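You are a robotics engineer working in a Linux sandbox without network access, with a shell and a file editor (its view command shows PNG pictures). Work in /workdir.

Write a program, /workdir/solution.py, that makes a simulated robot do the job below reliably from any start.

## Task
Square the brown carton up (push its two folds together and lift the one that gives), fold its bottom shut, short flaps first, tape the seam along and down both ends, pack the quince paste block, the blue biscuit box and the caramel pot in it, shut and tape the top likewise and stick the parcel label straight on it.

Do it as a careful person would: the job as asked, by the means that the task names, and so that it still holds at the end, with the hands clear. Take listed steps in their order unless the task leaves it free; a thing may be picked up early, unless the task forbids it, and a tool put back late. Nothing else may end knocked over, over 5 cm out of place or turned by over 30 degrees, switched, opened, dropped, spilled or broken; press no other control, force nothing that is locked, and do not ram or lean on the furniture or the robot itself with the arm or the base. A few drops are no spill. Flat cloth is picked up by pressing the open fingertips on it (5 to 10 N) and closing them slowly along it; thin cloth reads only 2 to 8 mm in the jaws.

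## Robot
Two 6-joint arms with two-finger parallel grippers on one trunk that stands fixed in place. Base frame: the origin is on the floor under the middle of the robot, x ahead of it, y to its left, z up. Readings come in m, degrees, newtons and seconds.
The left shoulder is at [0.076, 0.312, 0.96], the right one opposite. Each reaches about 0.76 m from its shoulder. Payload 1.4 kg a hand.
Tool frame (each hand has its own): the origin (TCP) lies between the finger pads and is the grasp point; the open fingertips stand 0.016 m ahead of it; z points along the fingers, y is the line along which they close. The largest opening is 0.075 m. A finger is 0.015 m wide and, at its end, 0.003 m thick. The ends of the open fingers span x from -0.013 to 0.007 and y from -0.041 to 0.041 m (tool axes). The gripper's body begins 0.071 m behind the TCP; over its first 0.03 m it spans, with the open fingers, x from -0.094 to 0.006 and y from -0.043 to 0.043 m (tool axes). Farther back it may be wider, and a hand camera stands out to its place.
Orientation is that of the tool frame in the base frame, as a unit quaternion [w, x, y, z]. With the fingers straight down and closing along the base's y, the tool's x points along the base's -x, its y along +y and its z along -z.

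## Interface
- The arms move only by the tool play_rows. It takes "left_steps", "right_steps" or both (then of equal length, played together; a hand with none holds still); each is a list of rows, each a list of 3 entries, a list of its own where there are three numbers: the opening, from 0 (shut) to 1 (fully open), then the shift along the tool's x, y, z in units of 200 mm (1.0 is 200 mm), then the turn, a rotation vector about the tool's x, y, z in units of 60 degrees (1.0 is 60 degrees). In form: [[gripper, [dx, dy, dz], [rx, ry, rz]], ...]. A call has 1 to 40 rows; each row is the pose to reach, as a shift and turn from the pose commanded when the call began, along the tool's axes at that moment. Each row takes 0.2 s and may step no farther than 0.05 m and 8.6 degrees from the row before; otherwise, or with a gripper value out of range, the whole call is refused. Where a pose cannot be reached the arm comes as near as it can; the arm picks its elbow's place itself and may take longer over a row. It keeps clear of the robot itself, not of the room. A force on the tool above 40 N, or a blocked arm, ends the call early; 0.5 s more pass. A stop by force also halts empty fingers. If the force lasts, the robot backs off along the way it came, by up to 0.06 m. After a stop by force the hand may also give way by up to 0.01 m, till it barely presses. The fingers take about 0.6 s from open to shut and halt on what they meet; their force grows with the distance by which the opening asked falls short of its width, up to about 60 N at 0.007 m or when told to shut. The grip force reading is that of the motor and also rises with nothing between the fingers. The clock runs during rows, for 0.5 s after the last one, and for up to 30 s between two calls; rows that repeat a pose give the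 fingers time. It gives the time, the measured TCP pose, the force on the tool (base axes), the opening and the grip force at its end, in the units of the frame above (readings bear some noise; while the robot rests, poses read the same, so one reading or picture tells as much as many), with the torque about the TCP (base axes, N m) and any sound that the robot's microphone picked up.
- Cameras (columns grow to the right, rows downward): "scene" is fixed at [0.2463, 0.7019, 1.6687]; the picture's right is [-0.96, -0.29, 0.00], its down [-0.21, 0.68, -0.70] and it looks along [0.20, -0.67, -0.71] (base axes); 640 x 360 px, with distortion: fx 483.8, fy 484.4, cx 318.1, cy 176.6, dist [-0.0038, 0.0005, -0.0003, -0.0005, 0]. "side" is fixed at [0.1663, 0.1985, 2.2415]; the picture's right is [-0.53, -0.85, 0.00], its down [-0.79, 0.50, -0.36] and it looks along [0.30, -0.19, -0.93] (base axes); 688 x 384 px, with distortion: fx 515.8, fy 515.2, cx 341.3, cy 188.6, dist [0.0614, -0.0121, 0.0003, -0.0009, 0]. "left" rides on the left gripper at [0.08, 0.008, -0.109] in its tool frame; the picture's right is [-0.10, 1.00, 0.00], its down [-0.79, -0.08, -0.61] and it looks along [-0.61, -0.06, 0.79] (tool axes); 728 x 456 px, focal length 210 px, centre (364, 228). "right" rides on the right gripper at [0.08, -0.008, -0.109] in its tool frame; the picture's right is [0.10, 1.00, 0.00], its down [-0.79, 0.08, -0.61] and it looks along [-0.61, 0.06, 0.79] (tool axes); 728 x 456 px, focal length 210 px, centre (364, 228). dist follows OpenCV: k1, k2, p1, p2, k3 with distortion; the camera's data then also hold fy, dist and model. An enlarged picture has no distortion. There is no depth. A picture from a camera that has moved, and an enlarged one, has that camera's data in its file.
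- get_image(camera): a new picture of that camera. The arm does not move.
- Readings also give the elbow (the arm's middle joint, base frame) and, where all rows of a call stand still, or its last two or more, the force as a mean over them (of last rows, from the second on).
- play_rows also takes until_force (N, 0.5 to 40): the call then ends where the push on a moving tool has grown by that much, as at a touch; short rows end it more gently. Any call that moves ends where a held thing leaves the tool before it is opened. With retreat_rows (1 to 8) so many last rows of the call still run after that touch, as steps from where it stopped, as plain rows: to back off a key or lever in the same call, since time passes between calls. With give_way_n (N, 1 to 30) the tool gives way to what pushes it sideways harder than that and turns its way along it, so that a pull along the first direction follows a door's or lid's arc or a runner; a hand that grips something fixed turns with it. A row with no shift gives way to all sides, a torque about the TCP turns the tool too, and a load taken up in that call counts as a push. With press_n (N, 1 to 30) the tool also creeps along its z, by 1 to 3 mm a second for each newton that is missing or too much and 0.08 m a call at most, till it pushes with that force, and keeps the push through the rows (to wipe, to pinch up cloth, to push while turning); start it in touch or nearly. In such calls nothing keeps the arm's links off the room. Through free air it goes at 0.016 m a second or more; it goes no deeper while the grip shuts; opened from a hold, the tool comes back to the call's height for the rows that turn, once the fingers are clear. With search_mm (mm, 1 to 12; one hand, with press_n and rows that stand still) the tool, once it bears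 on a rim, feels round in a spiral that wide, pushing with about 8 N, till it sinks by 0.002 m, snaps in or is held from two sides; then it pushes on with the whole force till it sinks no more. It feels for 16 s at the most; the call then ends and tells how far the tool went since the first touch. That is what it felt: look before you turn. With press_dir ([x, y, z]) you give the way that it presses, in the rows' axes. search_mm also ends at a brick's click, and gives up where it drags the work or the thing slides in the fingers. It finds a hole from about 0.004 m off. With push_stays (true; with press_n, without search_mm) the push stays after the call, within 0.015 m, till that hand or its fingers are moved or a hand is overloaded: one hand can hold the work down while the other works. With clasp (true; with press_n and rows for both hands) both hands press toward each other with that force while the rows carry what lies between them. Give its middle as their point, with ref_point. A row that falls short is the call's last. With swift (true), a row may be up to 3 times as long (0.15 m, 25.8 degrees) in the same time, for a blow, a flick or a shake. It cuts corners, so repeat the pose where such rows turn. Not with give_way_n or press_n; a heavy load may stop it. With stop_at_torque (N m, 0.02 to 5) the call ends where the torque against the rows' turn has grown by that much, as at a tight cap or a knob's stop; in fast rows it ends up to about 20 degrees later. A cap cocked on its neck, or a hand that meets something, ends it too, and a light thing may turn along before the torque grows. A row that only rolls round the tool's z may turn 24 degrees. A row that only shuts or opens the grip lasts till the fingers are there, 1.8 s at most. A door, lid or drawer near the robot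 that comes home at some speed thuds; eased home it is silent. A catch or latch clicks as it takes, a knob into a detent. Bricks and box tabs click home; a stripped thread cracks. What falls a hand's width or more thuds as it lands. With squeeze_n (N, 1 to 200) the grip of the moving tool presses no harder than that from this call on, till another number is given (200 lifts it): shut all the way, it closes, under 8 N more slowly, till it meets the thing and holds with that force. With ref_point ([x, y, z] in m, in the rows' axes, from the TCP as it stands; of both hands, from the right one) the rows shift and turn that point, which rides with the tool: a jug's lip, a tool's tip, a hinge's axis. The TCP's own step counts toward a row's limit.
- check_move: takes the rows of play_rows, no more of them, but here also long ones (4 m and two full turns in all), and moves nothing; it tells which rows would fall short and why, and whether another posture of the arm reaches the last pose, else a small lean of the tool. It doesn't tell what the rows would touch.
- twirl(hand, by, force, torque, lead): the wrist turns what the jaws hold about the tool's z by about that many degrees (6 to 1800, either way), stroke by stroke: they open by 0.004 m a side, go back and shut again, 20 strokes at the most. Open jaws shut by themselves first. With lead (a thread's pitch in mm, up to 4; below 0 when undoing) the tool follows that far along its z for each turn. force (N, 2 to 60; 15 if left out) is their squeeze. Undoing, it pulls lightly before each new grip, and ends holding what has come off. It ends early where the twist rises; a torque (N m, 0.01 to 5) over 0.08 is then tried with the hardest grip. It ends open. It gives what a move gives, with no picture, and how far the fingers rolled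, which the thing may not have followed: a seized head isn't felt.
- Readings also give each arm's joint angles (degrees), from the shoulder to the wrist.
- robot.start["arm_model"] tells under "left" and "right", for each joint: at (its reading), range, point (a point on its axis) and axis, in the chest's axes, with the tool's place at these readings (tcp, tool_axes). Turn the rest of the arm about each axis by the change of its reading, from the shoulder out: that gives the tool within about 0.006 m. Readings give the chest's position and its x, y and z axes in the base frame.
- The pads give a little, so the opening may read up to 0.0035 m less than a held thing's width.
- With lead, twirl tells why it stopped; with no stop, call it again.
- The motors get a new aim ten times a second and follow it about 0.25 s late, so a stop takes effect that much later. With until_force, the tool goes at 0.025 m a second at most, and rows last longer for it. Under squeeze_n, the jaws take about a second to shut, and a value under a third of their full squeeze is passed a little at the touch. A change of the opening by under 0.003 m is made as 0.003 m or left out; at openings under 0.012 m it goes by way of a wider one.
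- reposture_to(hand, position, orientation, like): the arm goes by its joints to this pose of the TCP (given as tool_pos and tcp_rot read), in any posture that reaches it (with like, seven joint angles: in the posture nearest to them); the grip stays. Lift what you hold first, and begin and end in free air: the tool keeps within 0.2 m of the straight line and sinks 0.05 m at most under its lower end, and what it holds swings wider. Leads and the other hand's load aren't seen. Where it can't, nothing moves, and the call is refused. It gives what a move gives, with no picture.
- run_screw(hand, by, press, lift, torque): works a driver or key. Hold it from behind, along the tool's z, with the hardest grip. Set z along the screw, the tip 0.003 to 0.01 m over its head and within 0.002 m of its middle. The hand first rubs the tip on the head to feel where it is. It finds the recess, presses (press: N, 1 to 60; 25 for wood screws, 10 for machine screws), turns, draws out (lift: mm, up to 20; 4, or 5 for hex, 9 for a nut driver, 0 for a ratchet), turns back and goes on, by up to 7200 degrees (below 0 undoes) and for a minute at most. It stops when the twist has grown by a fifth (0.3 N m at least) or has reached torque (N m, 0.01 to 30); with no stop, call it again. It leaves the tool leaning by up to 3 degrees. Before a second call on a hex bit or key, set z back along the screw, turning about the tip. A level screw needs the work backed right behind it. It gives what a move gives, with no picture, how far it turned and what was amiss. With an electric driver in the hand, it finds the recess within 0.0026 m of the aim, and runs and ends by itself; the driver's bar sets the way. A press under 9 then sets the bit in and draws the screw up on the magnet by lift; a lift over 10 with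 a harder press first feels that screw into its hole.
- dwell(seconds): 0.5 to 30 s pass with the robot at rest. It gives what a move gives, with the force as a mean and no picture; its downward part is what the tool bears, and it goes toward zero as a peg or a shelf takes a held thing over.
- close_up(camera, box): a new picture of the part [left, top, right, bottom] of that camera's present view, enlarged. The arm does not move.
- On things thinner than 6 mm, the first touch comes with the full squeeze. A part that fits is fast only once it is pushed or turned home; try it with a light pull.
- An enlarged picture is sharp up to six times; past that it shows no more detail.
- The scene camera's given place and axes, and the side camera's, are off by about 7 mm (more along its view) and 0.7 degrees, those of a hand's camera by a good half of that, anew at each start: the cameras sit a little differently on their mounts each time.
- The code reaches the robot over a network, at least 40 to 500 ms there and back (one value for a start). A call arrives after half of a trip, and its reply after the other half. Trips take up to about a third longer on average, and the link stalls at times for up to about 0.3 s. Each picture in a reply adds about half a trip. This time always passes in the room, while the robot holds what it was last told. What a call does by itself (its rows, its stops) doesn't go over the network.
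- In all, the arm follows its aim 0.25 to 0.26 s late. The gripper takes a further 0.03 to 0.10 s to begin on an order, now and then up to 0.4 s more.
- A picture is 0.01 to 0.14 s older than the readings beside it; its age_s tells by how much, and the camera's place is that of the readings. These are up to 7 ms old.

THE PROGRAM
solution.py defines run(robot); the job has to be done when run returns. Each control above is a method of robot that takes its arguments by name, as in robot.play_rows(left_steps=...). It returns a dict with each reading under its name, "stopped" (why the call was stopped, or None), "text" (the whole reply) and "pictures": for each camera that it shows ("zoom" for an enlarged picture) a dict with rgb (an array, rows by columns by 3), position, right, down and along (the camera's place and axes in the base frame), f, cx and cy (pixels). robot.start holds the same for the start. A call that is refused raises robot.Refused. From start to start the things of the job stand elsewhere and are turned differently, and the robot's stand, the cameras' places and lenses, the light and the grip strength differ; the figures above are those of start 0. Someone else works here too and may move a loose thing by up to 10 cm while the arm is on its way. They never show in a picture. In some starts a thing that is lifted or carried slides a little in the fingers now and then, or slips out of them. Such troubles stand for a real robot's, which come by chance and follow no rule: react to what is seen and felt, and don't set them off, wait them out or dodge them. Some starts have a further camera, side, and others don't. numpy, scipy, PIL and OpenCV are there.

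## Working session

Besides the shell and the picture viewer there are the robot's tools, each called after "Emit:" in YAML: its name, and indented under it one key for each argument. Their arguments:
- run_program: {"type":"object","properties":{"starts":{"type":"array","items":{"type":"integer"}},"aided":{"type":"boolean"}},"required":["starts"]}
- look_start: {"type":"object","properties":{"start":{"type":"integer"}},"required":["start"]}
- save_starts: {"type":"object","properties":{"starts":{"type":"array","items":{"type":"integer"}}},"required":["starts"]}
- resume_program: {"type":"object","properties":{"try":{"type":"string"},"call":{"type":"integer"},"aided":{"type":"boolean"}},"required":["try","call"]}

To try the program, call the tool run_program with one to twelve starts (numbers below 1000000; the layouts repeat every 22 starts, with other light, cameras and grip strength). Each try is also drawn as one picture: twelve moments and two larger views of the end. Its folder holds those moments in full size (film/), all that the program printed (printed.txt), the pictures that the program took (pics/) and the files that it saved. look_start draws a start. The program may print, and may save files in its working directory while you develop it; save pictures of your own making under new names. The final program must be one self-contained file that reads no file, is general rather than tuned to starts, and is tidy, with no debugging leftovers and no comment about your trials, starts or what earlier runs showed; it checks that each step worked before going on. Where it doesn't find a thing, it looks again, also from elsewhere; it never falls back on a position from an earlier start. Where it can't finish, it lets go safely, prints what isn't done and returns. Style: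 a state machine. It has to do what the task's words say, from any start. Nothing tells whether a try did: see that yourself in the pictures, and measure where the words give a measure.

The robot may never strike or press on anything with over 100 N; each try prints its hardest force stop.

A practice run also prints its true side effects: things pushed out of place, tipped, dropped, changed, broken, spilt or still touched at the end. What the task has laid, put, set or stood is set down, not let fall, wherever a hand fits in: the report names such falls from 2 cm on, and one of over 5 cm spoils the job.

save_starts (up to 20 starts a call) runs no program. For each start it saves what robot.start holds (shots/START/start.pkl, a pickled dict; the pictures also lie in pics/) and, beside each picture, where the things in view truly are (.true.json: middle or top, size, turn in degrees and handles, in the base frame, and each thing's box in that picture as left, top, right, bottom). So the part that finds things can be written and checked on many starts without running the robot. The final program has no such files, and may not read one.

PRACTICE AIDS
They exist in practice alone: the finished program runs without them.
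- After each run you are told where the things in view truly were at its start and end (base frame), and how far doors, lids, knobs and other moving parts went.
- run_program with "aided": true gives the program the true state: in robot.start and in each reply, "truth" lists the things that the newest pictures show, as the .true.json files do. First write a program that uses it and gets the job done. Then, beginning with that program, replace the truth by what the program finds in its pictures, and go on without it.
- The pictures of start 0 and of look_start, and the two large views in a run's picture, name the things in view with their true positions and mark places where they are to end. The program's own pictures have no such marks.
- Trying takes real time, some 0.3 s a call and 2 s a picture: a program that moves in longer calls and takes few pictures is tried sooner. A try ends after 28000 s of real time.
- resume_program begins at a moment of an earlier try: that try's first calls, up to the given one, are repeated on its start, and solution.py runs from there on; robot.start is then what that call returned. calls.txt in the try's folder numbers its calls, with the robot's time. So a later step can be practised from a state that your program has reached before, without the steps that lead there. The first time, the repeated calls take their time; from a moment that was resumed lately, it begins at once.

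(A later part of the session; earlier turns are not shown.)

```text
['squared', 'bottom taped', 'flared', 'caramel pot', 'biscuit box', 'quince paste block', 'top taped', 'labelled']

start 75: the program ran to its end; ended at 572 s after 310 calls; force stops 0; side effects: none; picture: runs/100_start75/film.png
truly, at the start (base frame, m): brown carton middle [0.526, -0.291, 0.742], turned -65.0 degrees; quince paste block middle [0.567, -0.072, 0.758], turned 159.0 degrees; brown carton inside top [0.485, -0.31, 0.813], turned -65.0 degrees; blue biscuit box middle [0.532, 0.201, 0.761], turned -177.0 degrees; caramel pot middle [0.506, 0.053, 0.764], turned 170.0 degrees; parcel label middle [0.722, 0.013, 0.815], turned -65.0 degrees; brown carton left bottom flap middle [0.436, -0.294, 0.748], turned to 0.0 degrees (shut 90.0, open 0.0); brown carton front bottom flap middle [0.448, -0.328, 0.742], turned to 0.0 degrees (shut 90.0, open 0.0); brown carton left wall middle [0.511, -0.259, 0.748], turned to 2.0 degrees (shut 90.0, open 0.0); brown carton left top flap middle [0.585, -0.224, 0.748], turned to 0.0 degrees (shut 90.0, open 0.0); brown carton back bottom flap middle [0.507, -0.454, 0.751], turned to 0.0 degrees (shut 90.0, open 0.0); brown carton front top flap middle [0.604, -0.254, 0.742], turned to 0.0 degrees (shut 90.0, open 0.0); brown carton back wall middle [0.585, -0.418, 0.751], turned to 178.0 degrees (shut 90.0, open 0.0); brown carton right bottom flap middle [0.526, -0.484, 0.744], turned to -0.0 degrees (shut 90.0, open 0.0); brown carton right wall middle [0.6, -0.45, 0.744], turned to 2.0 degrees (shut 90.0, open 0.0); brown carton back top flap middle [0.663, -0.381, 0.751], turned to 0.0 degrees (shut 90.0, open 0.0)
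truly, at the end (base frame, m): brown carton middle [0.491, -0.219, 0.861], turned 152.0 degrees; quince paste block middle [0.719, 0.261, 0.758], turned -180.0 degrees; brown carton inside top [0.457, -0.283, 0.906], turned 152.0 degrees; blue biscuit box middle [0.544, 0.26, 0.761], turned -180.0 degrees; caramel pot middle [0.435, 0.259, 0.764], turned -56.0 degrees; parcel label middle [0.722, 0.013, 0.815], turned -65.0 degrees; brown carton back bottom flap middle [0.436, -0.323, 0.936], turned to 48.4 degrees (shut 90.0, open 0.0); brown carton right bottom flap middle [0.394, -0.249, 0.91], turned to 86.7 degrees (shut 90.0, open 0.0); brown carton front bottom flap middle [0.478, -0.243, 0.935], turned to 50.2 degrees (shut 90.0, open 0.0); brown carton back wall middle [0.423, -0.346, 0.861], turned to 90.2 degrees (shut 90.0, open 0.0); brown carton right wall middle [0.362, -0.233, 0.861], turned to 89.8 degrees (shut 90.0, open 0.0); brown carton left bottom flap middle [0.52, -0.316, 0.91], turned to 86.8 degrees (shut 90.0, open 0.0); brown carton left wall middle [0.551, -0.333, 0.861], turned to 89.8 degrees (shut 90.0, open 0.0); brown carton right top flap middle [0.362, -0.233, 0.779], turned to -0.0 degrees (shut 90.0, open 0.0); brown carton back top flap middle [0.423, -0.346, 0.775], turned to 0.9 degrees (shut 90.0, open 0.0); brown carton front top flap middle [0.49, -0.22, 0.775], turned to 1.6 degrees (shut 90.0, open 0.0)
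truly, parts that move: brown carton left bottom flap turns from 90 (shut) to 0 (open) degrees: 0 at the start, 0 to 118 on the way, 86.8 at the end; brown carton front bottom flap turns from 90 (shut) to 0 (open) degrees: 0 at the start, 0 to 90.3 on the way, 50.2 at the end; brown carton left wall turns from 90 (shut) to 0 (open) degrees: 2 at the start, 2 to 135 on the way, 89.8 at the end; brown carton left top flap turns from 90 (shut) to 0 (open) degrees: 0 at the start, 0 to 3.3 on the way, 1.1 at the end; brown carton back bottom flap turns from 90 (shut) to 0 (open) degrees: 0 at the start, -11.5 to 90.3 on the way, 48.4 at the end; brown carton front top flap turns from 90 (shut) to 0 (open) degrees: 0 at the start, -0.6 to 4.6 on the way, 1.6 at the end; brown carton back wall turns from 90 (shut) to 0 (open) degrees: 178 at the start, 45 to 178 on the way, 90.2 at the end; brown carton right bottom flap turns from 90 (shut) to 0 (open) degrees: -0 at the start, -0 to 117 on the way, 86.7 at the end
survey clear drag drag square stand first_flaps second_flap tape !208[the tape gun can't be taken where it is] tape !225[the tape gun can't be taken where it is] tape !242[the tape gun can't be taken where it is] tape !259[the tape gun can't be taken where it is] tape !276[the tape gun can't be taken where it is] tape !293[the tape gun can't be taken where it is]
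['squared']

start 51: the program ran to its end; ended at 1286 s after 672 calls; force stops 0; side effects: none; picture: runs/100_start51/film.png
truly, at the start (base frame, m): brown carton middle [0.415, -0.142, 0.742], turned -82.0 degrees; quince paste block middle [0.509, 0.036, 0.758], turned -140.0 degrees; brown carton inside top [0.371, -0.148, 0.813], turned -82.0 degrees; blue biscuit box middle [0.568, 0.183, 0.761], turned -59.0 degrees; caramel pot middle [0.398, 0.159, 0.764], turned 95.0 degrees; parcel label middle [0.699, 0.11, 0.815], turned -101.0 degrees; brown carton left bottom flap middle [0.329, -0.118, 0.748], turned to 0.0 degrees (shut 90.0, open 0.0); brown carton front bottom flap middle [0.33, -0.153, 0.742], turned to 0.0 degrees (shut 90.0, open 0.0); brown carton left wall middle [0.411, -0.107, 0.748], turned to 2.0 degrees (shut 90.0, open 0.0); brown carton back bottom flap middle [0.348, -0.292, 0.751], turned to 0.0 degrees (shut 90.0, open 0.0); brown carton left top flap middle [0.492, -0.096, 0.748], turned to 0.0 degrees (shut 90.0, open 0.0); brown carton front top flap middle [0.501, -0.13, 0.742], turned to 0.0 degrees (shut 90.0, open 0.0); brown carton back wall middle [0.434, -0.28, 0.751], turned to 178.0 degrees (shut 90.0, open 0.0); brown carton back top flap middle [0.52, -0.269, 0.751], turned to 0.0 degrees (shut 90.0, open 0.0)
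truly, at the end (base frame, m): brown carton middle [0.487, -0.165, 0.792], turned -17.0 degrees; quince paste block middle [0.489, -0.242, 0.806], turned -16.0 degrees; brown carton inside top [0.467, -0.234, 0.748], turned -17.0 degrees; blue biscuit box middle [0.496, -0.247, 0.768], turned 163.0 degrees; caramel pot middle [0.405, -0.22, 0.771], turned 104.0 degrees; parcel label middle [0.477, -0.206, 0.845], turned -106.0 degrees; brown carton back top flap middle [0.456, -0.269, 0.843], turned to 90.2 degrees (shut 90.0, open 0.0); brown carton left top flap middle [0.398, -0.214, 0.839], turned to 89.9 degrees (shut 90.0, open 0.0); brown carton back wall middle [0.446, -0.303, 0.792], turned to 89.9 degrees (shut 90.0, open 0.0); brown carton front top flap middle [0.477, -0.2, 0.843], turned to 90.2 degrees (shut 90.0, open 0.0); brown carton left wall middle [0.364, -0.204, 0.792], turned to 90.1 degrees (shut 90.0, open 0.0); brown carton right top flap middle [0.535, -0.254, 0.839], turned to 89.9 degrees (shut 90.0, open 0.0); brown carton left bottom flap middle [0.398, -0.214, 0.745], turned to 89.7 degrees (shut 90.0, open 0.0); brown carton back bottom flap middle [0.456, -0.269, 0.742], turned to 90.0 degrees (shut 90.0, open 0.0); brown carton right wall middle [0.569, -0.265, 0.792], turned to 90.1 degrees (shut 90.0, open 0.0); brown carton front bottom flap middle [0.477, -0.2, 0.742], turned to 90.0 degrees (shut 90.0, open 0.0)
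truly, parts that move: brown carton left bottom flap turns from 90 (shut) to 0 (open) degrees: 0 at the start, 0 to 117.6 on the way, 89.7 at the end; brown carton front bottom flap turns from 90 (shut) to 0 (open) degrees: 0 at the start, -0.5 to 90.4 on the way, 90 at the end; brown carton left wall turns from 90 (shut) to 0 (open) degrees: 2 at the start, 2 to 135 on the way, 90.1 at the end; brown carton back bottom flap turns from 90 (shut) to 0 (open) degrees: 0 at the start, -11.7 to 90.4 on the way, 90 at the end; brown carton left top flap turns from 90 (shut) to 0 (open) degrees: 0 at the start, -80.4 to 116.7 on the way, 89.9 at the end; brown carton front top flap turns from 90 (shut) to 0 (open) degrees: 0 at the start, -15.1 to 90.4 on the way, 90.2 at the end; brown carton back wall turns from 90 (shut) to 0 (open) degrees: 178 at the start, 45 to 178 on the way, 89.9 at the end; brown carton back top flap turns from 90 (shut) to 0 (open) degrees: 0 at the start, -14.5 to 90.4 on the way, 90.2 at the end
survey clear drag square stand first_flaps second_flap tape !227[the tape doesn't stick] tape turn !328[stopped in row 1 (right hand): the arm was blocked (forearm ] turn !349[stopped in row 1 (right hand): the arm was blocked (forearm ] turn !370[the right hand can't get there] turn place flare pack pack pack spread first_flaps second_flap tape label smooth
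['squared', 'bottom taped', 'flared', 'caramel pot', 'biscuit box', 'quince paste block', 'top taped', 'labelled']

start 57: the program ran to its end; ended at 482 s after 262 calls; force stops 1, the hardest at 40 N; side effects: none; picture: runs/100_start57/film.png
truly, at the start (base frame, m): brown carton middle [0.475, -0.08, 0.742], turned -90.0 degrees; quince paste block middle [0.361, 0.182, 0.758], turned -178.0 degrees; brown carton inside top [0.43, -0.08, 0.813], turned -90.0 degrees; blue biscuit box middle [0.61, 0.275, 0.761], turned -114.0 degrees; caramel pot middle [0.45, 0.358, 0.764], turned 125.0 degrees; parcel label middle [0.665, 0.11, 0.815], turned -90.0 degrees; brown carton left bottom flap middle [0.393, -0.045, 0.748], turned to 0.0 degrees (shut 90.0, open 0.0); brown carton front bottom flap middle [0.389, -0.08, 0.742], turned to 0.0 degrees (shut 90.0, open 0.0); brown carton back bottom flap middle [0.389, -0.22, 0.751], turned to 0.0 degrees (shut 90.0, open 0.0); brown carton left wall middle [0.475, -0.045, 0.748], turned to 2.0 degrees (shut 90.0, open 0.0); brown carton right bottom flap middle [0.393, -0.255, 0.744], turned to -0.0 degrees (shut 90.0, open 0.0); brown carton back wall middle [0.475, -0.22, 0.751], turned to 178.0 degrees (shut 90.0, open 0.0); brown carton right wall middle [0.475, -0.255, 0.744], turned to 2.0 degrees (shut 90.0, open 0.0); brown carton left top flap middle [0.557, -0.045, 0.748], turned to 0.0 degrees (shut 90.0, open 0.0); brown carton front top flap middle [0.561, -0.08, 0.742], turned to 0.0 degrees (shut 90.0, open 0.0); brown carton back top flap middle [0.561, -0.22, 0.751], turned to 0.0 degrees (shut 90.0, open 0.0)
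truly, at the end (base frame, m): brown carton middle [0.454, -0.094, 0.742], turned -91.0 degrees; quince paste block middle [0.542, 0.364, 0.758], turned -90.0 degrees; brown carton inside top [0.409, -0.094, 0.813], turned -91.0 degrees; blue biscuit box middle [0.524, 0.256, 0.761], turned -180.0 degrees; caramel pot middle [0.45, 0.358, 0.764], turned 125.0 degrees; parcel label middle [0.665, 0.11, 0.815], turned -90.0 degrees; brown carton back bottom flap middle [0.366, -0.197, 0.84], turned to 0.1 degrees (shut 90.0, open 0.0); brown carton back wall middle [0.452, -0.198, 0.84], turned to 137.7 degrees (shut 90.0, open 0.0); brown carton right bottom flap middle [0.369, -0.251, 0.789], turned to -0.0 degrees (shut 90.0, open 0.0); brown carton right wall middle [0.452, -0.253, 0.789], turned to 42.3 degrees (shut 90.0, open 0.0); brown carton back top flap middle [0.539, -0.199, 0.84], turned to -0.2 degrees (shut 90.0, open 0.0); brown carton right top flap middle [0.534, -0.254, 0.789], turned to -0.0 degrees (shut 90.0, open 0.0); brown carton left bottom flap middle [0.372, -0.039, 0.792], turned to -0.1 degrees (shut 90.0, open 0.0); red tape gun middle [0.515, -0.468, 0.769], turned 6.0 degrees; brown carton left wall middle [0.455, -0.04, 0.792], turned to 42.3 degrees (shut 90.0, open 0.0); brown carton front bottom flap middle [0.368, -0.093, 0.742], turned to 0.2 degrees (shut 90.0, open 0.0)
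truly, parts that move: brown carton left bottom flap turns from 90 (shut) to 0 (open) degrees: 0 at the start, -0.1 to 0 on the way, -0.1 at the end; brown carton front bottom flap turns from 90 (shut) to 0 (open) degrees: 0 at the start, 0 to 0.3 on the way, 0.2 at the end; brown carton back bottom flap turns from 90 (shut) to 0 (open) degrees: 0 at the start, 0 to 0.1 on the way, 0.1 at the end; brown carton left wall turns from 90 (shut) to 0 (open) degrees: 2 at the start, 2 to 135 on the way, 42.3 at the end; brown carton right bottom flap turns from 90 (shut) to 0 (open) degrees: -0 at the start, -0 to -0 on the way, -0 at the end; brown carton back wall turns from 90 (shut) to 0 (open) degrees: 178 at the start, 45 to 178 on the way, 137.7 at the end; brown carton right wall turns from 90 (shut) to 0 (open) degrees: 2 at the start, 2 to 135 on the way, 42.3 at the end; brown carton left top flap turns from 90 (shut) to 0 (open) degrees: 0 at the start, 0 to 2.8 on the way, 0 at the end
survey clear drag square drag drag square !142[the folds don't give] drag !161[stopped in row 8 (right hand): the force on the tool passed ] drag square !193[the folds don't give] drag square !225[the folds don't give] square !248[the folds don't give]
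[]

start 48: the program ran to its end; ended at 1102 s after 629 calls; force stops 0; side effects: none; picture: runs/100_start48/film.png
truly, at the start (base frame, m): brown carton middle [0.501, -0.182, 0.742], turned -92.0 degrees; quince paste block middle [0.415, 0.153, 0.758], turned 79.0 degrees; brown carton inside top [0.457, -0.181, 0.813], turned -92.0 degrees; blue biscuit box middle [0.528, 0.059, 0.761], turned 1.0 degrees; caramel pot middle [0.717, 0.164, 0.764], turned 160.0 degrees; parcel label middle [0.702, -0.113, 0.815], turned -79.0 degrees; brown carton left bottom flap middle [0.42, -0.145, 0.748], turned to 0.0 degrees (shut 90.0, open 0.0); brown carton front bottom flap middle [0.415, -0.18, 0.742], turned to 0.0 degrees (shut 90.0, open 0.0); brown carton back bottom flap middle [0.411, -0.32, 0.751], turned to 0.0 degrees (shut 90.0, open 0.0); brown carton left wall middle [0.502, -0.147, 0.748], turned to 2.0 degrees (shut 90.0, open 0.0); brown carton right bottom flap middle [0.414, -0.355, 0.744], turned to -0.0 degrees (shut 90.0, open 0.0); brown carton back wall middle [0.497, -0.322, 0.751], turned to 178.0 degrees (shut 90.0, open 0.0); brown carton right wall middle [0.496, -0.357, 0.744], turned to 2.0 degrees (shut 90.0, open 0.0); brown carton left top flap middle [0.584, -0.149, 0.748], turned to 0.0 degrees (shut 90.0, open 0.0); brown carton front top flap middle [0.587, -0.184, 0.742], turned to 0.0 degrees (shut 90.0, open 0.0); brown carton back top flap middle [0.584, -0.324, 0.751], turned to 0.0 degrees (shut 90.0, open 0.0)
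truly, at the end (base frame, m): brown carton middle [0.511, -0.138, 0.792], turned -13.0 degrees; quince paste block middle [0.516, -0.209, 0.806], turned 168.0 degrees; brown carton inside top [0.495, -0.208, 0.748], turned -13.0 degrees; blue biscuit box middle [0.522, -0.215, 0.768], turned 167.0 degrees; caramel pot middle [0.433, -0.197, 0.771], turned 72.0 degrees; parcel label middle [0.503, -0.183, 0.845], turned -103.0 degrees; brown carton left top flap middle [0.426, -0.192, 0.839], turned to 89.9 degrees (shut 90.0, open 0.0); brown carton back top flap middle [0.488, -0.243, 0.843], turned to 90.2 degrees (shut 90.0, open 0.0); brown carton left wall middle [0.391, -0.184, 0.792], turned to 89.7 degrees (shut 90.0, open 0.0); brown carton back wall middle [0.48, -0.278, 0.792], turned to 90.3 degrees (shut 90.0, open 0.0); brown carton front top flap middle [0.503, -0.173, 0.843], turned to 90.2 degrees (shut 90.0, open 0.0); brown carton right top flap middle [0.565, -0.224, 0.839], turned to 89.9 degrees (shut 90.0, open 0.0); brown carton left bottom flap middle [0.426, -0.192, 0.745], turned to 89.7 degrees (shut 90.0, open 0.0); brown carton back bottom flap middle [0.488, -0.243, 0.742], turned to 90.0 degrees (shut 90.0, open 0.0); brown carton right wall middle [0.6, -0.232, 0.792], turned to 89.7 degrees (shut 90.0, open 0.0); brown carton front bottom flap middle [0.503, -0.173, 0.742], turned to 90.0 degrees (shut 90.0, open 0.0)
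truly, parts that move: brown carton left bottom flap turns from 90 (shut) to 0 (open) degrees: 0 at the start, 0 to 117.3 on the way, 89.7 at the end; brown carton front bottom flap turns from 90 (shut) to 0 (open) degrees: 0 at the start, 0 to 90.4 on the way, 90 at the end; brown carton back bottom flap turns from 90 (shut) to 0 (open) degrees: 0 at the start, -12.3 to 90.4 on the way, 90 at the end; brown carton left wall turns from 90 (shut) to 0 (open) degrees: 2 at the start, 2 to 135 on the way, 89.7 at the end; brown carton right bottom flap turns from 90 (shut) to 0 (open) degrees: -0 at the start, -0 to 118.1 on the way, 89.7 at the end; brown carton back wall turns from 90 (shut) to 0 (open) degrees: 178 at the start, 45 to 178 on the way, 90.3 at the end; brown carton right wall turns from 90 (shut) to 0 (open) degrees: 2 at the start, 2 to 135 on the way, 89.7 at the end; brown carton left top flap turns from 90 (shut) to 0 (open) degrees: 0 at the start, -77.6 to 118 on the way, 89.9 at the end
survey clear drag square stand first_flaps second_flap tape turn place flare pack pack pack !367[stopped in row 6 (left hand): the held thing left the tool; ] recover pack spread first_flaps second_flap tape !496[the gun has slipped] tape label smooth
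['squared', 'bottom taped', 'flared', 'caramel pot', 'biscuit box', 'quince paste block', 'top taped', 'labelled']

start 62: the program ran to its end; ended at 997 s after 564 calls; force stops 0; side effects: none; picture: runs/100_start62/film.png
truly, at the start (base frame, m): brown carton middle [0.5, -0.276, 0.742], turned -76.0 degrees; quince paste block middle [0.38, -0.03, 0.758], turned 18.0 degrees; brown carton inside top [0.457, -0.287, 0.813], turned -76.0 degrees; blue biscuit box middle [0.501, -0.059, 0.761], turned -91.0 degrees; caramel pot middle [0.558, 0.065, 0.764], turned -84.0 degrees; parcel label middle [0.665, -0.085, 0.815], turned -72.0 degrees; brown carton front bottom flap middle [0.416, -0.298, 0.742], turned to 0.0 degrees (shut 90.0, open 0.0); brown carton left bottom flap middle [0.411, -0.263, 0.748], turned to 0.0 degrees (shut 90.0, open 0.0); brown carton back bottom flap middle [0.451, -0.433, 0.751], turned to 0.0 degrees (shut 90.0, open 0.0); brown carton left wall middle [0.491, -0.242, 0.748], turned to 2.0 degrees (shut 90.0, open 0.0); brown carton back wall middle [0.534, -0.412, 0.751], turned to 178.0 degrees (shut 90.0, open 0.0); brown carton left top flap middle [0.571, -0.222, 0.748], turned to 0.0 degrees (shut 90.0, open 0.0); brown carton front top flap middle [0.583, -0.255, 0.742], turned to 0.0 degrees (shut 90.0, open 0.0); brown carton back top flap middle [0.618, -0.39, 0.751], turned to 0.0 degrees (shut 90.0, open 0.0); red tape gun middle [0.546, -0.6, 0.769], turned 4.0 degrees
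truly, at the end (base frame, m): brown carton middle [0.499, -0.138, 0.792], turned -13.0 degrees; parcel label middle [0.495, -0.18, 0.845], turned -102.0 degrees; brown carton left top flap middle [0.414, -0.193, 0.839], turned to 89.9 degrees (shut 90.0, open 0.0); brown carton back top flap middle [0.476, -0.243, 0.843], turned to 90.2 degrees (shut 90.0, open 0.0); brown carton left wall middle [0.379, -0.185, 0.792], turned to 89.7 degrees (shut 90.0, open 0.0); brown carton back wall middle [0.468, -0.278, 0.792], turned to 90.3 degrees (shut 90.0, open 0.0); brown carton front top flap middle [0.491, -0.173, 0.843], turned to 90.2 degrees (shut 90.0, open 0.0); brown carton right top flap middle [0.553, -0.224, 0.839], turned to 89.9 degrees (shut 90.0, open 0.0); brown carton right wall middle [0.588, -0.231, 0.792], turned to 89.7 degrees (shut 90.0, open 0.0); brown carton front bottom flap middle [0.491, -0.173, 0.742], turned to 90.0 degrees (shut 90.0, open 0.0)
truly, parts that move: brown carton front bottom flap turns from 90 (shut) to 0 (open) degrees: 0 at the start, -1.3 to 90.4 on the way, 90 at the end; brown carton left bottom flap turns from 90 (shut) to 0 (open) degrees: 0 at the start, 0 to 117.4 on the way, 89.7 at the end; brown carton back bottom flap turns from 90 (shut) to 0 (open) degrees: 0 at the start, -12.2 to 90.3 on the way, 90 at the end; brown carton left wall turns from 90 (shut) to 0 (open) degrees: 2 at the start, 2 to 135 on the way, 89.7 at the end; brown carton back wall turns from 90 (shut) to 0 (open) degrees: 178 at the start, 45 to 178 on the way, 90.3 at the end; brown carton left top flap turns from 90 (shut) to 0 (open) degrees: 0 at the start, -73.7 to 118 on the way, 89.9 at the end; brown carton front top flap turns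 from 90 (shut) to 0 (open) degrees: 0 at the start, -17.1 to 90.4 on the way, 90.2 at the end; brown carton back top flap turns from 90 (shut) to 0 (open) degrees: 0 at the start, -14.5 to 90.4 on the way, 90.2 at the end
survey clear drag drag square stand first_flaps second_flap tape turn place flare pack pack pack spread first_flaps second_flap tape label smooth
['squared', 'bottom taped', 'flared', 'caramel pot', 'biscuit box', 'quince paste block', 'top taped', 'labelled']

start 37: the program ran to its end; ended at 1032 s after 580 calls; force stops 0; side effects: none; picture: runs/100_start37/film.png
truly, at the start (base frame, m): brown carton middle [0.504, -0.199, 0.742], turned -91.0 degrees; quince paste block middle [0.656, 0.097, 0.758], turned -137.0 degrees; brown carton inside top [0.459, -0.198, 0.813], turned -91.0 degrees; blue biscuit box middle [0.498, 0.011, 0.761], turned -131.0 degrees; caramel pot middle [0.545, 0.233, 0.764], turned -57.0 degrees; parcel label middle [0.708, -0.081, 0.815], turned -90.0 degrees; brown carton front bottom flap middle [0.417, -0.197, 0.742], turned to 0.0 degrees (shut 90.0, open 0.0); brown carton left bottom flap middle [0.422, -0.162, 0.748], turned to 0.0 degrees (shut 90.0, open 0.0); brown carton back bottom flap middle [0.414, -0.337, 0.751], turned to 0.0 degrees (shut 90.0, open 0.0); brown carton left wall middle [0.504, -0.164, 0.748], turned to 2.0 degrees (shut 90.0, open 0.0); brown carton back wall middle [0.501, -0.339, 0.751], turned to 178.0 degrees (shut 90.0, open 0.0); brown carton left top flap middle [0.587, -0.166, 0.748], turned to 0.0 degrees (shut 90.0, open 0.0); brown carton front top flap middle [0.59, -0.201, 0.742], turned to 0.0 degrees (shut 90.0, open 0.0); brown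 carton back top flap middle [0.587, -0.341, 0.751], turned to 0.0 degrees (shut 90.0, open 0.0)
truly, at the end (base frame, m): brown carton middle [0.504, -0.108, 0.792], turned -9.0 degrees; quince paste block middle [0.511, -0.183, 0.806], turned 171.0 degrees; brown carton inside top [0.492, -0.179, 0.748], turned -9.0 degrees; blue biscuit box middle [0.52, -0.186, 0.768], turned 171.0 degrees; caramel pot middle [0.428, -0.175, 0.771], turned -156.0 degrees; parcel label middle [0.497, -0.154, 0.845], turned -99.0 degrees; brown carton left top flap middle [0.422, -0.168, 0.839], turned to 89.9 degrees (shut 90.0, open 0.0); brown carton back top flap middle [0.486, -0.215, 0.843], turned to 90.2 degrees (shut 90.0, open 0.0); brown carton back wall middle [0.481, -0.25, 0.792], turned to 90.0 degrees (shut 90.0, open 0.0); brown carton left wall middle [0.387, -0.162, 0.792], turned to 90.0 degrees (shut 90.0, open 0.0); brown carton front top flap middle [0.498, -0.144, 0.843], turned to 90.2 degrees (shut 90.0, open 0.0); brown carton right top flap middle [0.563, -0.191, 0.839], turned to 89.9 degrees (shut 90.0, open 0.0); brown carton left bottom flap middle [0.422, -0.168, 0.745], turned to 89.7 degrees (shut 90.0, open 0.0); brown carton back bottom flap middle [0.486, -0.215, 0.742], turned to 90.0 degrees (shut 90.0, open 0.0); brown carton right wall middle [0.598, -0.197, 0.792], turned to 90.0 degrees (shut 90.0, open 0.0); brown carton front bottom flap middle [0.498, -0.144, 0.742], turned to 90.0 degrees (shut 90.0, open 0.0)
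truly, parts that move: brown carton front bottom flap turns from 90 (shut) to 0 (open) degrees: 0 at the start, -1.8 to 90.4 on the way, 90 at the end; brown carton left bottom flap turns from 90 (shut) to 0 (open) degrees: 0 at the start, 0 to 117.5 on the way, 89.7 at the end; brown carton back bottom flap turns from 90 (shut) to 0 (open) degrees: 0 at the start, -12.3 to 90.4 on the way, 90 at the end; brown carton left wall turns from 90 (shut) to 0 (open) degrees: 2 at the start, 2 to 135 on the way, 90 at the end; brown carton back wall turns from 90 (shut) to 0 (open) degrees: 178 at the start, 45 to 178 on the way, 90 at the end; brown carton left top flap turns from 90 (shut) to 0 (open) degrees: 0 at the start, -73.9 to 117.7 on the way, 89.9 at the end; brown carton front top flap turns from 90 (shut) to 0 (open) degrees: 0 at the start, -17.9 to 90.4 on the way, 90.2 at the end; brown carton back top flap turns from 90 (shut) to 0 (open) degrees: 0 at the start, -14.5 to 90.4 on the way, 90.2 at the end
survey clear drag square stand first_flaps second_flap tape turn place flare pack pack pack spread first_flaps first_flaps second_flap tape label smooth
['squared', 'bottom taped', 'flared', 'caramel pot', 'biscuit box', 'quince paste block', 'top taped', 'labelled']

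start 61: the program ran to its end; ended at 1049 s after 569 calls; force stops 0; side effects: none; picture: runs/100_start61/film.png
truly, at the start (base frame, m): brown carton middle [0.452, -0.148, 0.742], turned -76.0 degrees; quince paste block middle [0.464, 0.109, 0.758], turned -156.0 degrees; brown carton inside top [0.409, -0.16, 0.813], turned -76.0 degrees; blue biscuit box middle [0.675, 0.213, 0.761], turned -93.0 degrees; caramel pot middle [0.479, 0.22, 0.764], turned 71.0 degrees; parcel label middle [0.67, 0.068, 0.815], turned -93.0 degrees; brown carton left bottom flap middle [0.364, -0.135, 0.748], turned to 0.0 degrees (shut 90.0, open 0.0); brown carton front bottom flap middle [0.369, -0.17, 0.742], turned to 0.0 degrees (shut 90.0, open 0.0); brown carton left wall middle [0.444, -0.114, 0.748], turned to 2.0 degrees (shut 90.0, open 0.0); brown carton back bottom flap middle [0.403, -0.305, 0.751], turned to 0.0 degrees (shut 90.0, open 0.0); brown carton right bottom flap middle [0.416, -0.338, 0.744], turned to -0.0 degrees (shut 90.0, open 0.0); brown carton back wall middle [0.487, -0.284, 0.751], turned to 178.0 degrees (shut 90.0, open 0.0); brown carton left top flap middle [0.523, -0.094, 0.748], turned to 0.0 degrees (shut 90.0, open 0.0); brown carton front top flap middle [0.536, -0.127, 0.742], turned to 0.0 degrees (shut 90.0, open 0.0); brown carton right wall middle [0.496, -0.318, 0.744], turned to 2.0 degrees (shut 90.0, open 0.0); brown carton back top flap middle [0.571, -0.263, 0.751], turned to 0.0 degrees (shut 90.0, open 0.0)
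truly, at the end (base frame, m): brown carton middle [0.503, -0.101, 0.792], turned -10.0 degrees; quince paste block middle [0.542, -0.179, 0.807], turned -9.0 degrees; brown carton inside top [0.492, -0.172, 0.748], turned -10.0 degrees; blue biscuit box middle [0.52, -0.177, 0.768], turned -9.0 degrees; caramel pot middle [0.434, -0.164, 0.771], turned 61.0 degrees; parcel label middle [0.498, -0.146, 0.845], turned -100.0 degrees; brown carton left top flap middle [0.422, -0.16, 0.839], turned to 89.9 degrees (shut 90.0, open 0.0); brown carton back top flap middle [0.487, -0.208, 0.843], turned to 90.2 degrees (shut 90.0, open 0.0); brown carton back wall middle [0.481, -0.243, 0.792], turned to 90.7 degrees (shut 90.0, open 0.0); brown carton left wall middle [0.387, -0.155, 0.792], turned to 89.3 degrees (shut 90.0, open 0.0); brown carton front top flap middle [0.498, -0.137, 0.843], turned to 90.3 degrees (shut 90.0, open 0.0); brown carton right top flap middle [0.562, -0.184, 0.839], turned to 89.9 degrees (shut 90.0, open 0.0); brown carton left bottom flap middle [0.422, -0.16, 0.745], turned to 89.7 degrees (shut 90.0, open 0.0); brown carton back bottom flap middle [0.487, -0.208, 0.742], turned to 90.0 degrees (shut 90.0, open 0.0); brown carton right wall middle [0.598, -0.19, 0.792], turned to 89.3 degrees (shut 90.0, open 0.0); brown carton front bottom flap middle [0.498, -0.137, 0.742], turned to 90.0 degrees (shut 90.0, open 0.0)
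truly, parts that move: brown carton left bottom flap turns from 90 (shut) to 0 (open) degrees: 0 at the start, 0 to 117.4 on the way, 89.7 at the end; brown carton front bottom flap turns from 90 (shut) to 0 (open) degrees: 0 at the start, -0.5 to 90.4 on the way, 90 at the end; brown carton left wall turns from 90 (shut) to 0 (open) degrees: 2 at the start, 2 to 135 on the way, 89.3 at the end; brown carton back bottom flap turns from 90 (shut) to 0 (open) degrees: 0 at the start, -12.1 to 90.4 on the way, 90 at the end; brown carton right bottom flap turns from 90 (shut) to 0 (open) degrees: -0 at the start, -0 to 117.3 on the way, 89.7 at the end; brown carton back wall turns from 90 (shut) to 0 (open) degrees: 178 at the start, 45 to 178 on the way, 90.7 at the end; brown carton left top flap turns from 90 (shut) to 0 (open) degrees: 0 at the start, -78.5 to 117.3 on the way, 89.9 at the end; brown carton front top flap turns from 90 (shut) to 0 (open) degrees: 0 at the start, -17.9 to 90.4 on the way, 90.3 at the end
survey clear drag square stand first_flaps second_flap tape turn place flare pack bring bring pack pack spread first_flaps second_flap tape label smooth
['squared', 'bottom taped', 'flared', 'caramel pot', 'biscuit box', 'quince paste block', 'top taped', 'labelled']

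start 21: the program ran to its end; ended at 1018 s after 586 calls; force stops 0; side effects: none; picture: runs/100_start21/film.png
truly, at the start (base frame, m): brown carton middle [0.455, -0.134, 0.742], turned -63.0 degrees; quince paste block middle [0.389, 0.071, 0.758], turned 145.0 degrees; brown carton inside top [0.415, -0.154, 0.813], turned -63.0 degrees; blue biscuit box middle [0.535, 0.156, 0.761], turned 152.0 degrees; caramel pot middle [0.389, 0.191, 0.764], turned -143.0 degrees; parcel label middle [0.668, 0.186, 0.815], turned -100.0 degrees; brown carton left bottom flap middle [0.366, -0.14, 0.748], turned to 0.0 degrees (shut 90.0, open 0.0); brown carton front bottom flap middle [0.378, -0.173, 0.742], turned to 0.0 degrees (shut 90.0, open 0.0); brown carton left wall middle [0.439, -0.103, 0.748], turned to 2.0 degrees (shut 90.0, open 0.0); brown carton back bottom flap middle [0.441, -0.298, 0.751], turned to 0.0 degrees (shut 90.0, open 0.0); brown carton right bottom flap middle [0.46, -0.327, 0.744], turned to -0.0 degrees (shut 90.0, open 0.0); brown carton back wall middle [0.518, -0.259, 0.751], turned to 178.0 degrees (shut 90.0, open 0.0); brown carton left top flap middle [0.513, -0.065, 0.748], turned to 0.0 degrees (shut 90.0, open 0.0); brown carton right wall middle [0.534, -0.29, 0.744], turned to 2.0 degrees (shut 90.0, open 0.0); brown carton front top flap middle [0.532, -0.095, 0.742], turned to 0.0 degrees (shut 90.0, open 0.0); brown carton back top flap middle [0.595, -0.22, 0.751], turned to 0.0 degrees (shut 90.0, open 0.0)
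truly, at the end (base frame, m): brown carton middle [0.494, -0.105, 0.792], turned -9.0 degrees; quince paste block middle [0.502, -0.18, 0.806], turned -9.0 degrees; brown carton inside top [0.482, -0.176, 0.748], turned -9.0 degrees; blue biscuit box middle [0.526, -0.185, 0.769], turned -9.0 degrees; caramel pot middle [0.419, -0.169, 0.771], turned -123.0 degrees; parcel label middle [0.484, -0.15, 0.845], turned -99.0 degrees; brown carton left top flap middle [0.412, -0.165, 0.839], turned to 89.9 degrees (shut 90.0, open 0.0); brown carton back top flap middle [0.477, -0.212, 0.843], turned to 90.2 degrees (shut 90.0, open 0.0); brown carton back wall middle [0.471, -0.247, 0.792], turned to 90.2 degrees (shut 90.0, open 0.0); brown carton left wall middle [0.377, -0.159, 0.792], turned to 89.8 degrees (shut 90.0, open 0.0); brown carton front top flap middle [0.488, -0.141, 0.843], turned to 90.3 degrees (shut 90.0, open 0.0); brown carton right top flap middle [0.553, -0.188, 0.839], turned to 89.9 degrees (shut 90.0, open 0.0); brown carton left bottom flap middle [0.412, -0.165, 0.745], turned to 89.7 degrees (shut 90.0, open 0.0); brown carton back bottom flap middle [0.477, -0.212, 0.742], turned to 90.0 degrees (shut 90.0, open 0.0); brown carton right wall middle [0.588, -0.194, 0.792], turned to 89.8 degrees (shut 90.0, open 0.0); brown carton front bottom flap middle [0.488, -0.141, 0.742], turned to 90.0 degrees (shut 90.0, open 0.0)
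truly, parts that move: brown carton left bottom flap turns from 90 (shut) to 0 (open) degrees: 0 at the start, 0 to 115.5 on the way, 89.7 at the end; brown carton front bottom flap turns from 90 (shut) to 0 (open) degrees: 0 at the start, -0.5 to 90.4 on the way, 90 at the end; brown carton left wall turns from 90 (shut) to 0 (open) degrees: 2 at the start, 2 to 135 on the way, 89.8 at the end; brown carton back bottom flap turns from 90 (shut) to 0 (open) degrees: 0 at the start, -12.3 to 90.4 on the way, 90 at the end; brown carton right bottom flap turns from 90 (shut) to 0 (open) degrees: -0 at the start, -0 to 117.3 on the way, 89.7 at the end; brown carton back wall turns from 90 (shut) to 0 (open) degrees: 178 at the start, 45 to 178 on the way, 90.2 at the end; brown carton left top flap turns from 90 (shut) to 0 (open) degrees: 0 at the start, -75.7 to 118 on the way, 89.9 at the end; brown carton right wall turns from 90 (shut) to 0 (open) degrees: 2 at the start, 2 to 135 on the way, 89.8 at the end
survey clear drag square stand first_flaps second_flap tape turn place flare pack pack !324[the biscuit box can't be taken where it is] recover bring pack pack spread first_flaps second_flap tape label smooth
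['squared', 'bottom taped', 'flared', 'caramel pot', 'biscuit box', 'quince paste block', 'top taped', 'labelled']

start 22: the program ran to its end; ended at 869 s after 525 calls; force stops 0; side effects: none; picture: runs/100_start22/film.png
truly, at the start (base frame, m): quince paste block middle [0.629, 0.25, 0.758], turned 25.0 degrees; brown carton inside top [0.467, -0.125, 0.813], turned -80.0 degrees; blue biscuit box middle [0.497, 0.12, 0.761], turned -5.0 degrees; caramel pot middle [0.458, 0.241, 0.764], turned 73.0 degrees; parcel label middle [0.722, 0.029, 0.815], turned -103.0 degrees; brown carton left bottom flap middle [0.424, -0.097, 0.748], turned to 0.0 degrees (shut 90.0, open 0.0); brown carton front bottom flap middle [0.426, -0.132, 0.742], turned to 0.0 degrees (shut 90.0, open 0.0); brown carton left wall middle [0.505, -0.083, 0.748], turned to 2.0 degrees (shut 90.0, open 0.0); brown carton back bottom flap middle [0.449, -0.27, 0.751], turned to 0.0 degrees (shut 90.0, open 0.0); brown carton right bottom flap middle [0.459, -0.304, 0.744], turned to -0.0 degrees (shut 90.0, open 0.0); brown carton back wall middle [0.534, -0.256, 0.751], turned to 178.0 degrees (shut 90.0, open 0.0); brown carton left top flap middle [0.586, -0.069, 0.748], turned to 0.0 degrees (shut 90.0, open 0.0); brown carton front top flap middle [0.596, -0.103, 0.742], turned to 0.0 degrees (shut 90.0, open 0.0); brown carton right wall middle [0.54, -0.291, 0.744], turned to 2.0 degrees (shut 90.0, open 0.0)
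truly, at the end (base frame, m): brown carton middle [0.505, -0.104, 0.792], turned -9.0 degrees; quince paste block middle [0.51, -0.182, 0.806], turned 170.0 degrees; brown carton inside top [0.494, -0.175, 0.748], turned -9.0 degrees; blue biscuit box middle [0.536, -0.183, 0.769], turned 171.0 degrees; caramel pot middle [0.433, -0.168, 0.771], turned -25.0 degrees; parcel label middle [0.498, -0.15, 0.845], turned -99.0 degrees; brown carton left top flap middle [0.423, -0.163, 0.839], turned to 89.9 degrees (shut 90.0, open 0.0); brown carton back top flap middle [0.487, -0.211, 0.843], turned to 90.2 degrees (shut 90.0, open 0.0); brown carton back wall middle [0.482, -0.246, 0.792], turned to 90.0 degrees (shut 90.0, open 0.0); brown carton left wall middle [0.388, -0.158, 0.792], turned to 90.0 degrees (shut 90.0, open 0.0); brown carton front top flap middle [0.499, -0.139, 0.843], turned to 90.3 degrees (shut 90.0, open 0.0); brown carton right top flap middle [0.564, -0.186, 0.839], turned to 89.9 degrees (shut 90.0, open 0.0); brown carton left bottom flap middle [0.423, -0.163, 0.745], turned to 89.7 degrees (shut 90.0, open 0.0); brown carton back bottom flap middle [0.487, -0.211, 0.742], turned to 90.0 degrees (shut 90.0, open 0.0); brown carton right wall middle [0.599, -0.192, 0.792], turned to 90.0 degrees (shut 90.0, open 0.0); brown carton front bottom flap middle [0.499, -0.139, 0.742], turned to 90.0 degrees (shut 90.0, open 0.0)
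truly, parts that move: brown carton left bottom flap turns from 90 (shut) to 0 (open) degrees: 0 at the start, 0 to 117.7 on the way, 89.7 at the end; brown carton front bottom flap turns from 90 (shut) to 0 (open) degrees: 0 at the start, -1.1 to 90.4 on the way, 90 at the end; brown carton left wall turns from 90 (shut) to 0 (open) degrees: 2 at the start, 2 to 135 on the way, 90 at the end; brown carton back bottom flap turns from 90 (shut) to 0 (open) degrees: 0 at the start, -12 to 90.3 on the way, 90 at the end; brown carton right bottom flap turns from 90 (shut) to 0 (open) degrees: -0 at the start, -0 to 117.6 on the way, 89.7 at the end; brown carton back wall turns from 90 (shut) to 0 (open) degrees: 178 at the start, 45 to 178 on the way, 90 at the end; brown carton left top flap turns from 90 (shut) to 0 (open) degrees: 0 at the start, -73.6 to 117.8 on the way, 89.9 at the end; brown carton front top flap turns from 90 (shut) to 0 (open) degrees: 0 at the start, -18.2 to 90.3 on the way, 90.3 at the end
survey clear drag square stand first_flaps second_flap tape turn place flare pack pack pack spread first_flaps second_flap tape label smooth
['squared', 'bottom taped', 'flared', 'caramel pot', 'biscuit box', 'quince paste block', 'top taped', 'labelled']
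```

```bash
cd /workdir/runs; sed -n '/MARK stand/,$p' 100_start68/log.txt | cut -c1-200 | grep -v "^$" | grep -v confirm; echo ======; sed -n '/MARK drag/,/MARK drag1[67]/p' 100_start57/log.txt | cut -c1-180 | grep -v "^$"| grep -v confirm
```

```text
MARK stand125 t222
   box (426,5,90,90,-0,-0,0,-0) e (-3,3,0,-1,-0,-3,0,1)  a0.93
MARK first_flaps141 t252
   shorts (-11,-8)
   box (377,3,87,91,21,80,0,84) e (-4,3,-0,2,-7,-72,1,-82)  a0.87
MARK place168 t310
   box (426,8,90,91,21,80,-0,84) e (-4,1,0,-0,-9,-71,1,-80)  a0.87
MARK spread181 t330
   box (407,-1,81,91,21,80,-0,84) e (-4,2,-0,1,-9,-71,2,-77)  a0.87
MARK spread192 t346
   box (397,-3,77,91,21,80,-0,84) e (-4,2,-0,1,-7,-70,2,-74)  a0.88
MARK place204 t365
   box (424,8,90,91,21,80,-1,84) e (-4,1,0,-0,-8,-69,2,-74)  a0.88
MARK first_flaps218 t386
   shorts (28,-12)
   box (380,-34,96,91,21,79,-1,84) e (-4,4,-1,3,-6,-78,1,-76)  a0.88
MARK place240 t438
   box (425,5,90,91,21,79,-1,84) e (-4,1,0,-0,-8,-74,2,-74)  a0.86
MARK spread254 t458
   box (400,-6,78,91,21,79,-1,84) e (-4,2,-0,2,-7,-72,1,-73)  a0.86
MARK place266 t476
   box (425,7,90,91,21,79,-1,84) e (-4,1,0,-0,-8,-71,2,-70)  a0.87
MARK first_flaps280 t496
   shorts (26,-13)
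   box (408,98,78,90,22,82,-1,81) e (-3,1,0,1,-15,-78,-1,-83)  a0.86
   (wide search 1)
MARK place308 t551
   box (425,8,89,90,22,82,-1,81) e (-3,2,0,1,-16,-77,-0,-82)  a0.87
MARK spread322 t593
   [323 play_rows] left hand out of reach, approached as far as the arm can: row 12 (row 12: the arm would meet the other arm; short by 0.013 m and 0.0 degrees) | stopped in row 12 (left hand): the ar
   at trouble L p(450,31,1152) e(-0,-0,0) 0.0d F(1,0,1) o0.0 | R p(383,-17,1082) e(0,0,-0) 0.0d F(1,1,1) o0.0
 T: sq90.1 bb=22 fb=-1 ft=1 lb=82 rb=81 rt=1 p(425,8,861) x(0.00,-0.00,-1.00) y(0.02,1.00,-0.00)
spread: the left hand can't get there
   box (425,8,89,90,22,82,-1,81) e (-3,3,0,-0,0,-72,1,-77)  a0.88
MARK first_flaps337 t617
   shorts (-14,-14)
   box (426,4,91,93,50,85,-1,89) e (-4,3,0,-0,-0,1,4,-3)  a0.90
MARK second_flap360 t669
   spot (0.44,-0.18,-10.00) 10.0
slid (-2,2,1)
   box (449,-192,-12,91,50,88,52,88) e (-2,2,0,-0,2,-1,2,-1)  a0.93
MARK tape384 t723
 slid (-0.5,-0.1,4.1) 8 2.7 a0 [[80.  9.]]Traceback (most recent call last):
  File "solution.py", line 2594, in run
    try: job.work(state)
         ~~~~~~~~^^^^^^^
  File "solution.py", line 2182, in work
    state = getattr(self, state)() or "inspect"
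            ~~~~~~~~~~~~~~~~~~~~^^
  File "solution.py", line 2585, in g
    try: r=f()
           ~^^
  File "solution.py", line 2325, in tape
    tape_seam(self.scene)
    ~~~~~~~~~^^^^^^^^^^^^
  File "solution.py", line 1900, in tape_seam
    gun.fetch()
    ~~~~~~~~~^^
  File "solution.py", line 1761, in fetch
    self.follow()
    ~~~~~~~~~~~^^
  File "solution.py", line 2521, in _fl
    finally: print(' R' + fm(1000 * self.roller()) + true_roller(self.scene, self.grip))
                                                     ~~~~~~~~~~~^^^^^^^^^^^^^^^^^^^^^^^
  File "solution.py", line 2505, in true_roller
    b, z, _ = true_box(th, scene.box[2]); S = inv(placed(b[0], b[1], z, b[2])) @ S0 @ pose(x[:3], Rotation.from_rotvec(x[3:]).as_matrix())
              ~~~~~~~~^^^^^^^^^^^^^^^^^^
  File "solution.py", line 2480, in true_box
    end = 'top' if T[2, 0] > 0 else 'bottom'; up = T[:3, 0] * np.sign(T[2, 0])
                   ~^^^^^^
TypeError: 'NoneType' object is not subscriptable
======
MARK drag86 t128
   tube (468,-127,1,2) e (-4,2,0,0) tilt0 a0.98
MARK square95 t144
   flat 356.4
   gave 4.0
   lifted 45
   85: 86
   101: 103
   tube (459,-12,1,83) e (-3,1,0,1) tilt0 a0.94
MARK drag115 t206
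   tube (464,-23,-2,23) e (-4,3,0,0) tilt0 a0.93
MARK drag124 t223
   tube (464,-107,1,21) e (-4,2,-0,0) tilt0 a0.91
MARK square133 t240
   flat 330.9
   gave 81.2
   at trouble L p(450,41,757) e(0,-24,17) 5.3d F(0,-3,3) o0.4 | R p(460,-284,804) e(-1,8,5) 2.2d F(-1,0,-0) o74.9
 T: sq22.1  p(460,-105,819) x(1.00,0.09,0.00) y(-0.09,0.99,-0.05)
square: the folds don't give
   tube (462,-182,5,35) e (-3,2,0,-0) tilt0 a0.93
MARK drag156 t284
   [161 play_rows] stopped in row 8 (right hand): the force on the tool passed its limit at 40 N (the readings are from after the stop)
   at trouble L p(446,-47,773) e(0,0,-0) 0.0d F(1,-1,0) o0.0 | R p(468,-285,772) e(0,-0,0) 0.0d F(0,0,2) o0.0
 T: sq2.4  p(458,-101,816) x(0.99,0.10,0.00) y(-0.10,0.99,0.02)
drag: stopped in row 8 (right hand): the force on the tool passed its limit at 40 N (the readings are from after the stop); the commanded pose is now the measured one
   tube (461,-165,5,21) e (-4,2,0,-0) tilt0 a0.93
MARK drag175 t315
MARK drag207 t376
   tube (465,-97,-1,21) e (-4,2,0,0) tilt0 a0.91
MARK square216 t394
   flat 371.9
   gave 87.7
   at trouble L p(466,83,756) e(2,-16,18) 4.7d F(-0,-2,4) o0.0 | R p(462,-305,803) e(3,-7,10) 1.2d F(-1,-1,1) o74.9
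 T: sq28.6  p(464,-38,814) x(1.00,-0.00,0.00) y(0.00,1.00,-0.00)
square: the folds don't give
   tube (459,-117,-0,29) e (-4,2,0,0) tilt0 a0.90
MARK square239 t436
   flat 342.7
   gave 85.8
   at trouble L p(451,38,757) e(2,-23,19) 5.3d F(3,-4,2) o0.0 | R p(453,-307,805) e(-2,0,2) 0.2d F(2,0,-1) o75.0
 T: sq55.3  p(454,-95,814) x(1.00,-0.02,0.00) y(0.02,1.00,-0.00)
square: the folds don't give
   tube (449,-162,-1,42) e (-4,2,0,-0) tilt0 a0.94
Given up at 'drag'. Not done: squared, bottom taped, caramel pot packed, biscuit box packed, quince paste block packed, top taped, labelled.
```

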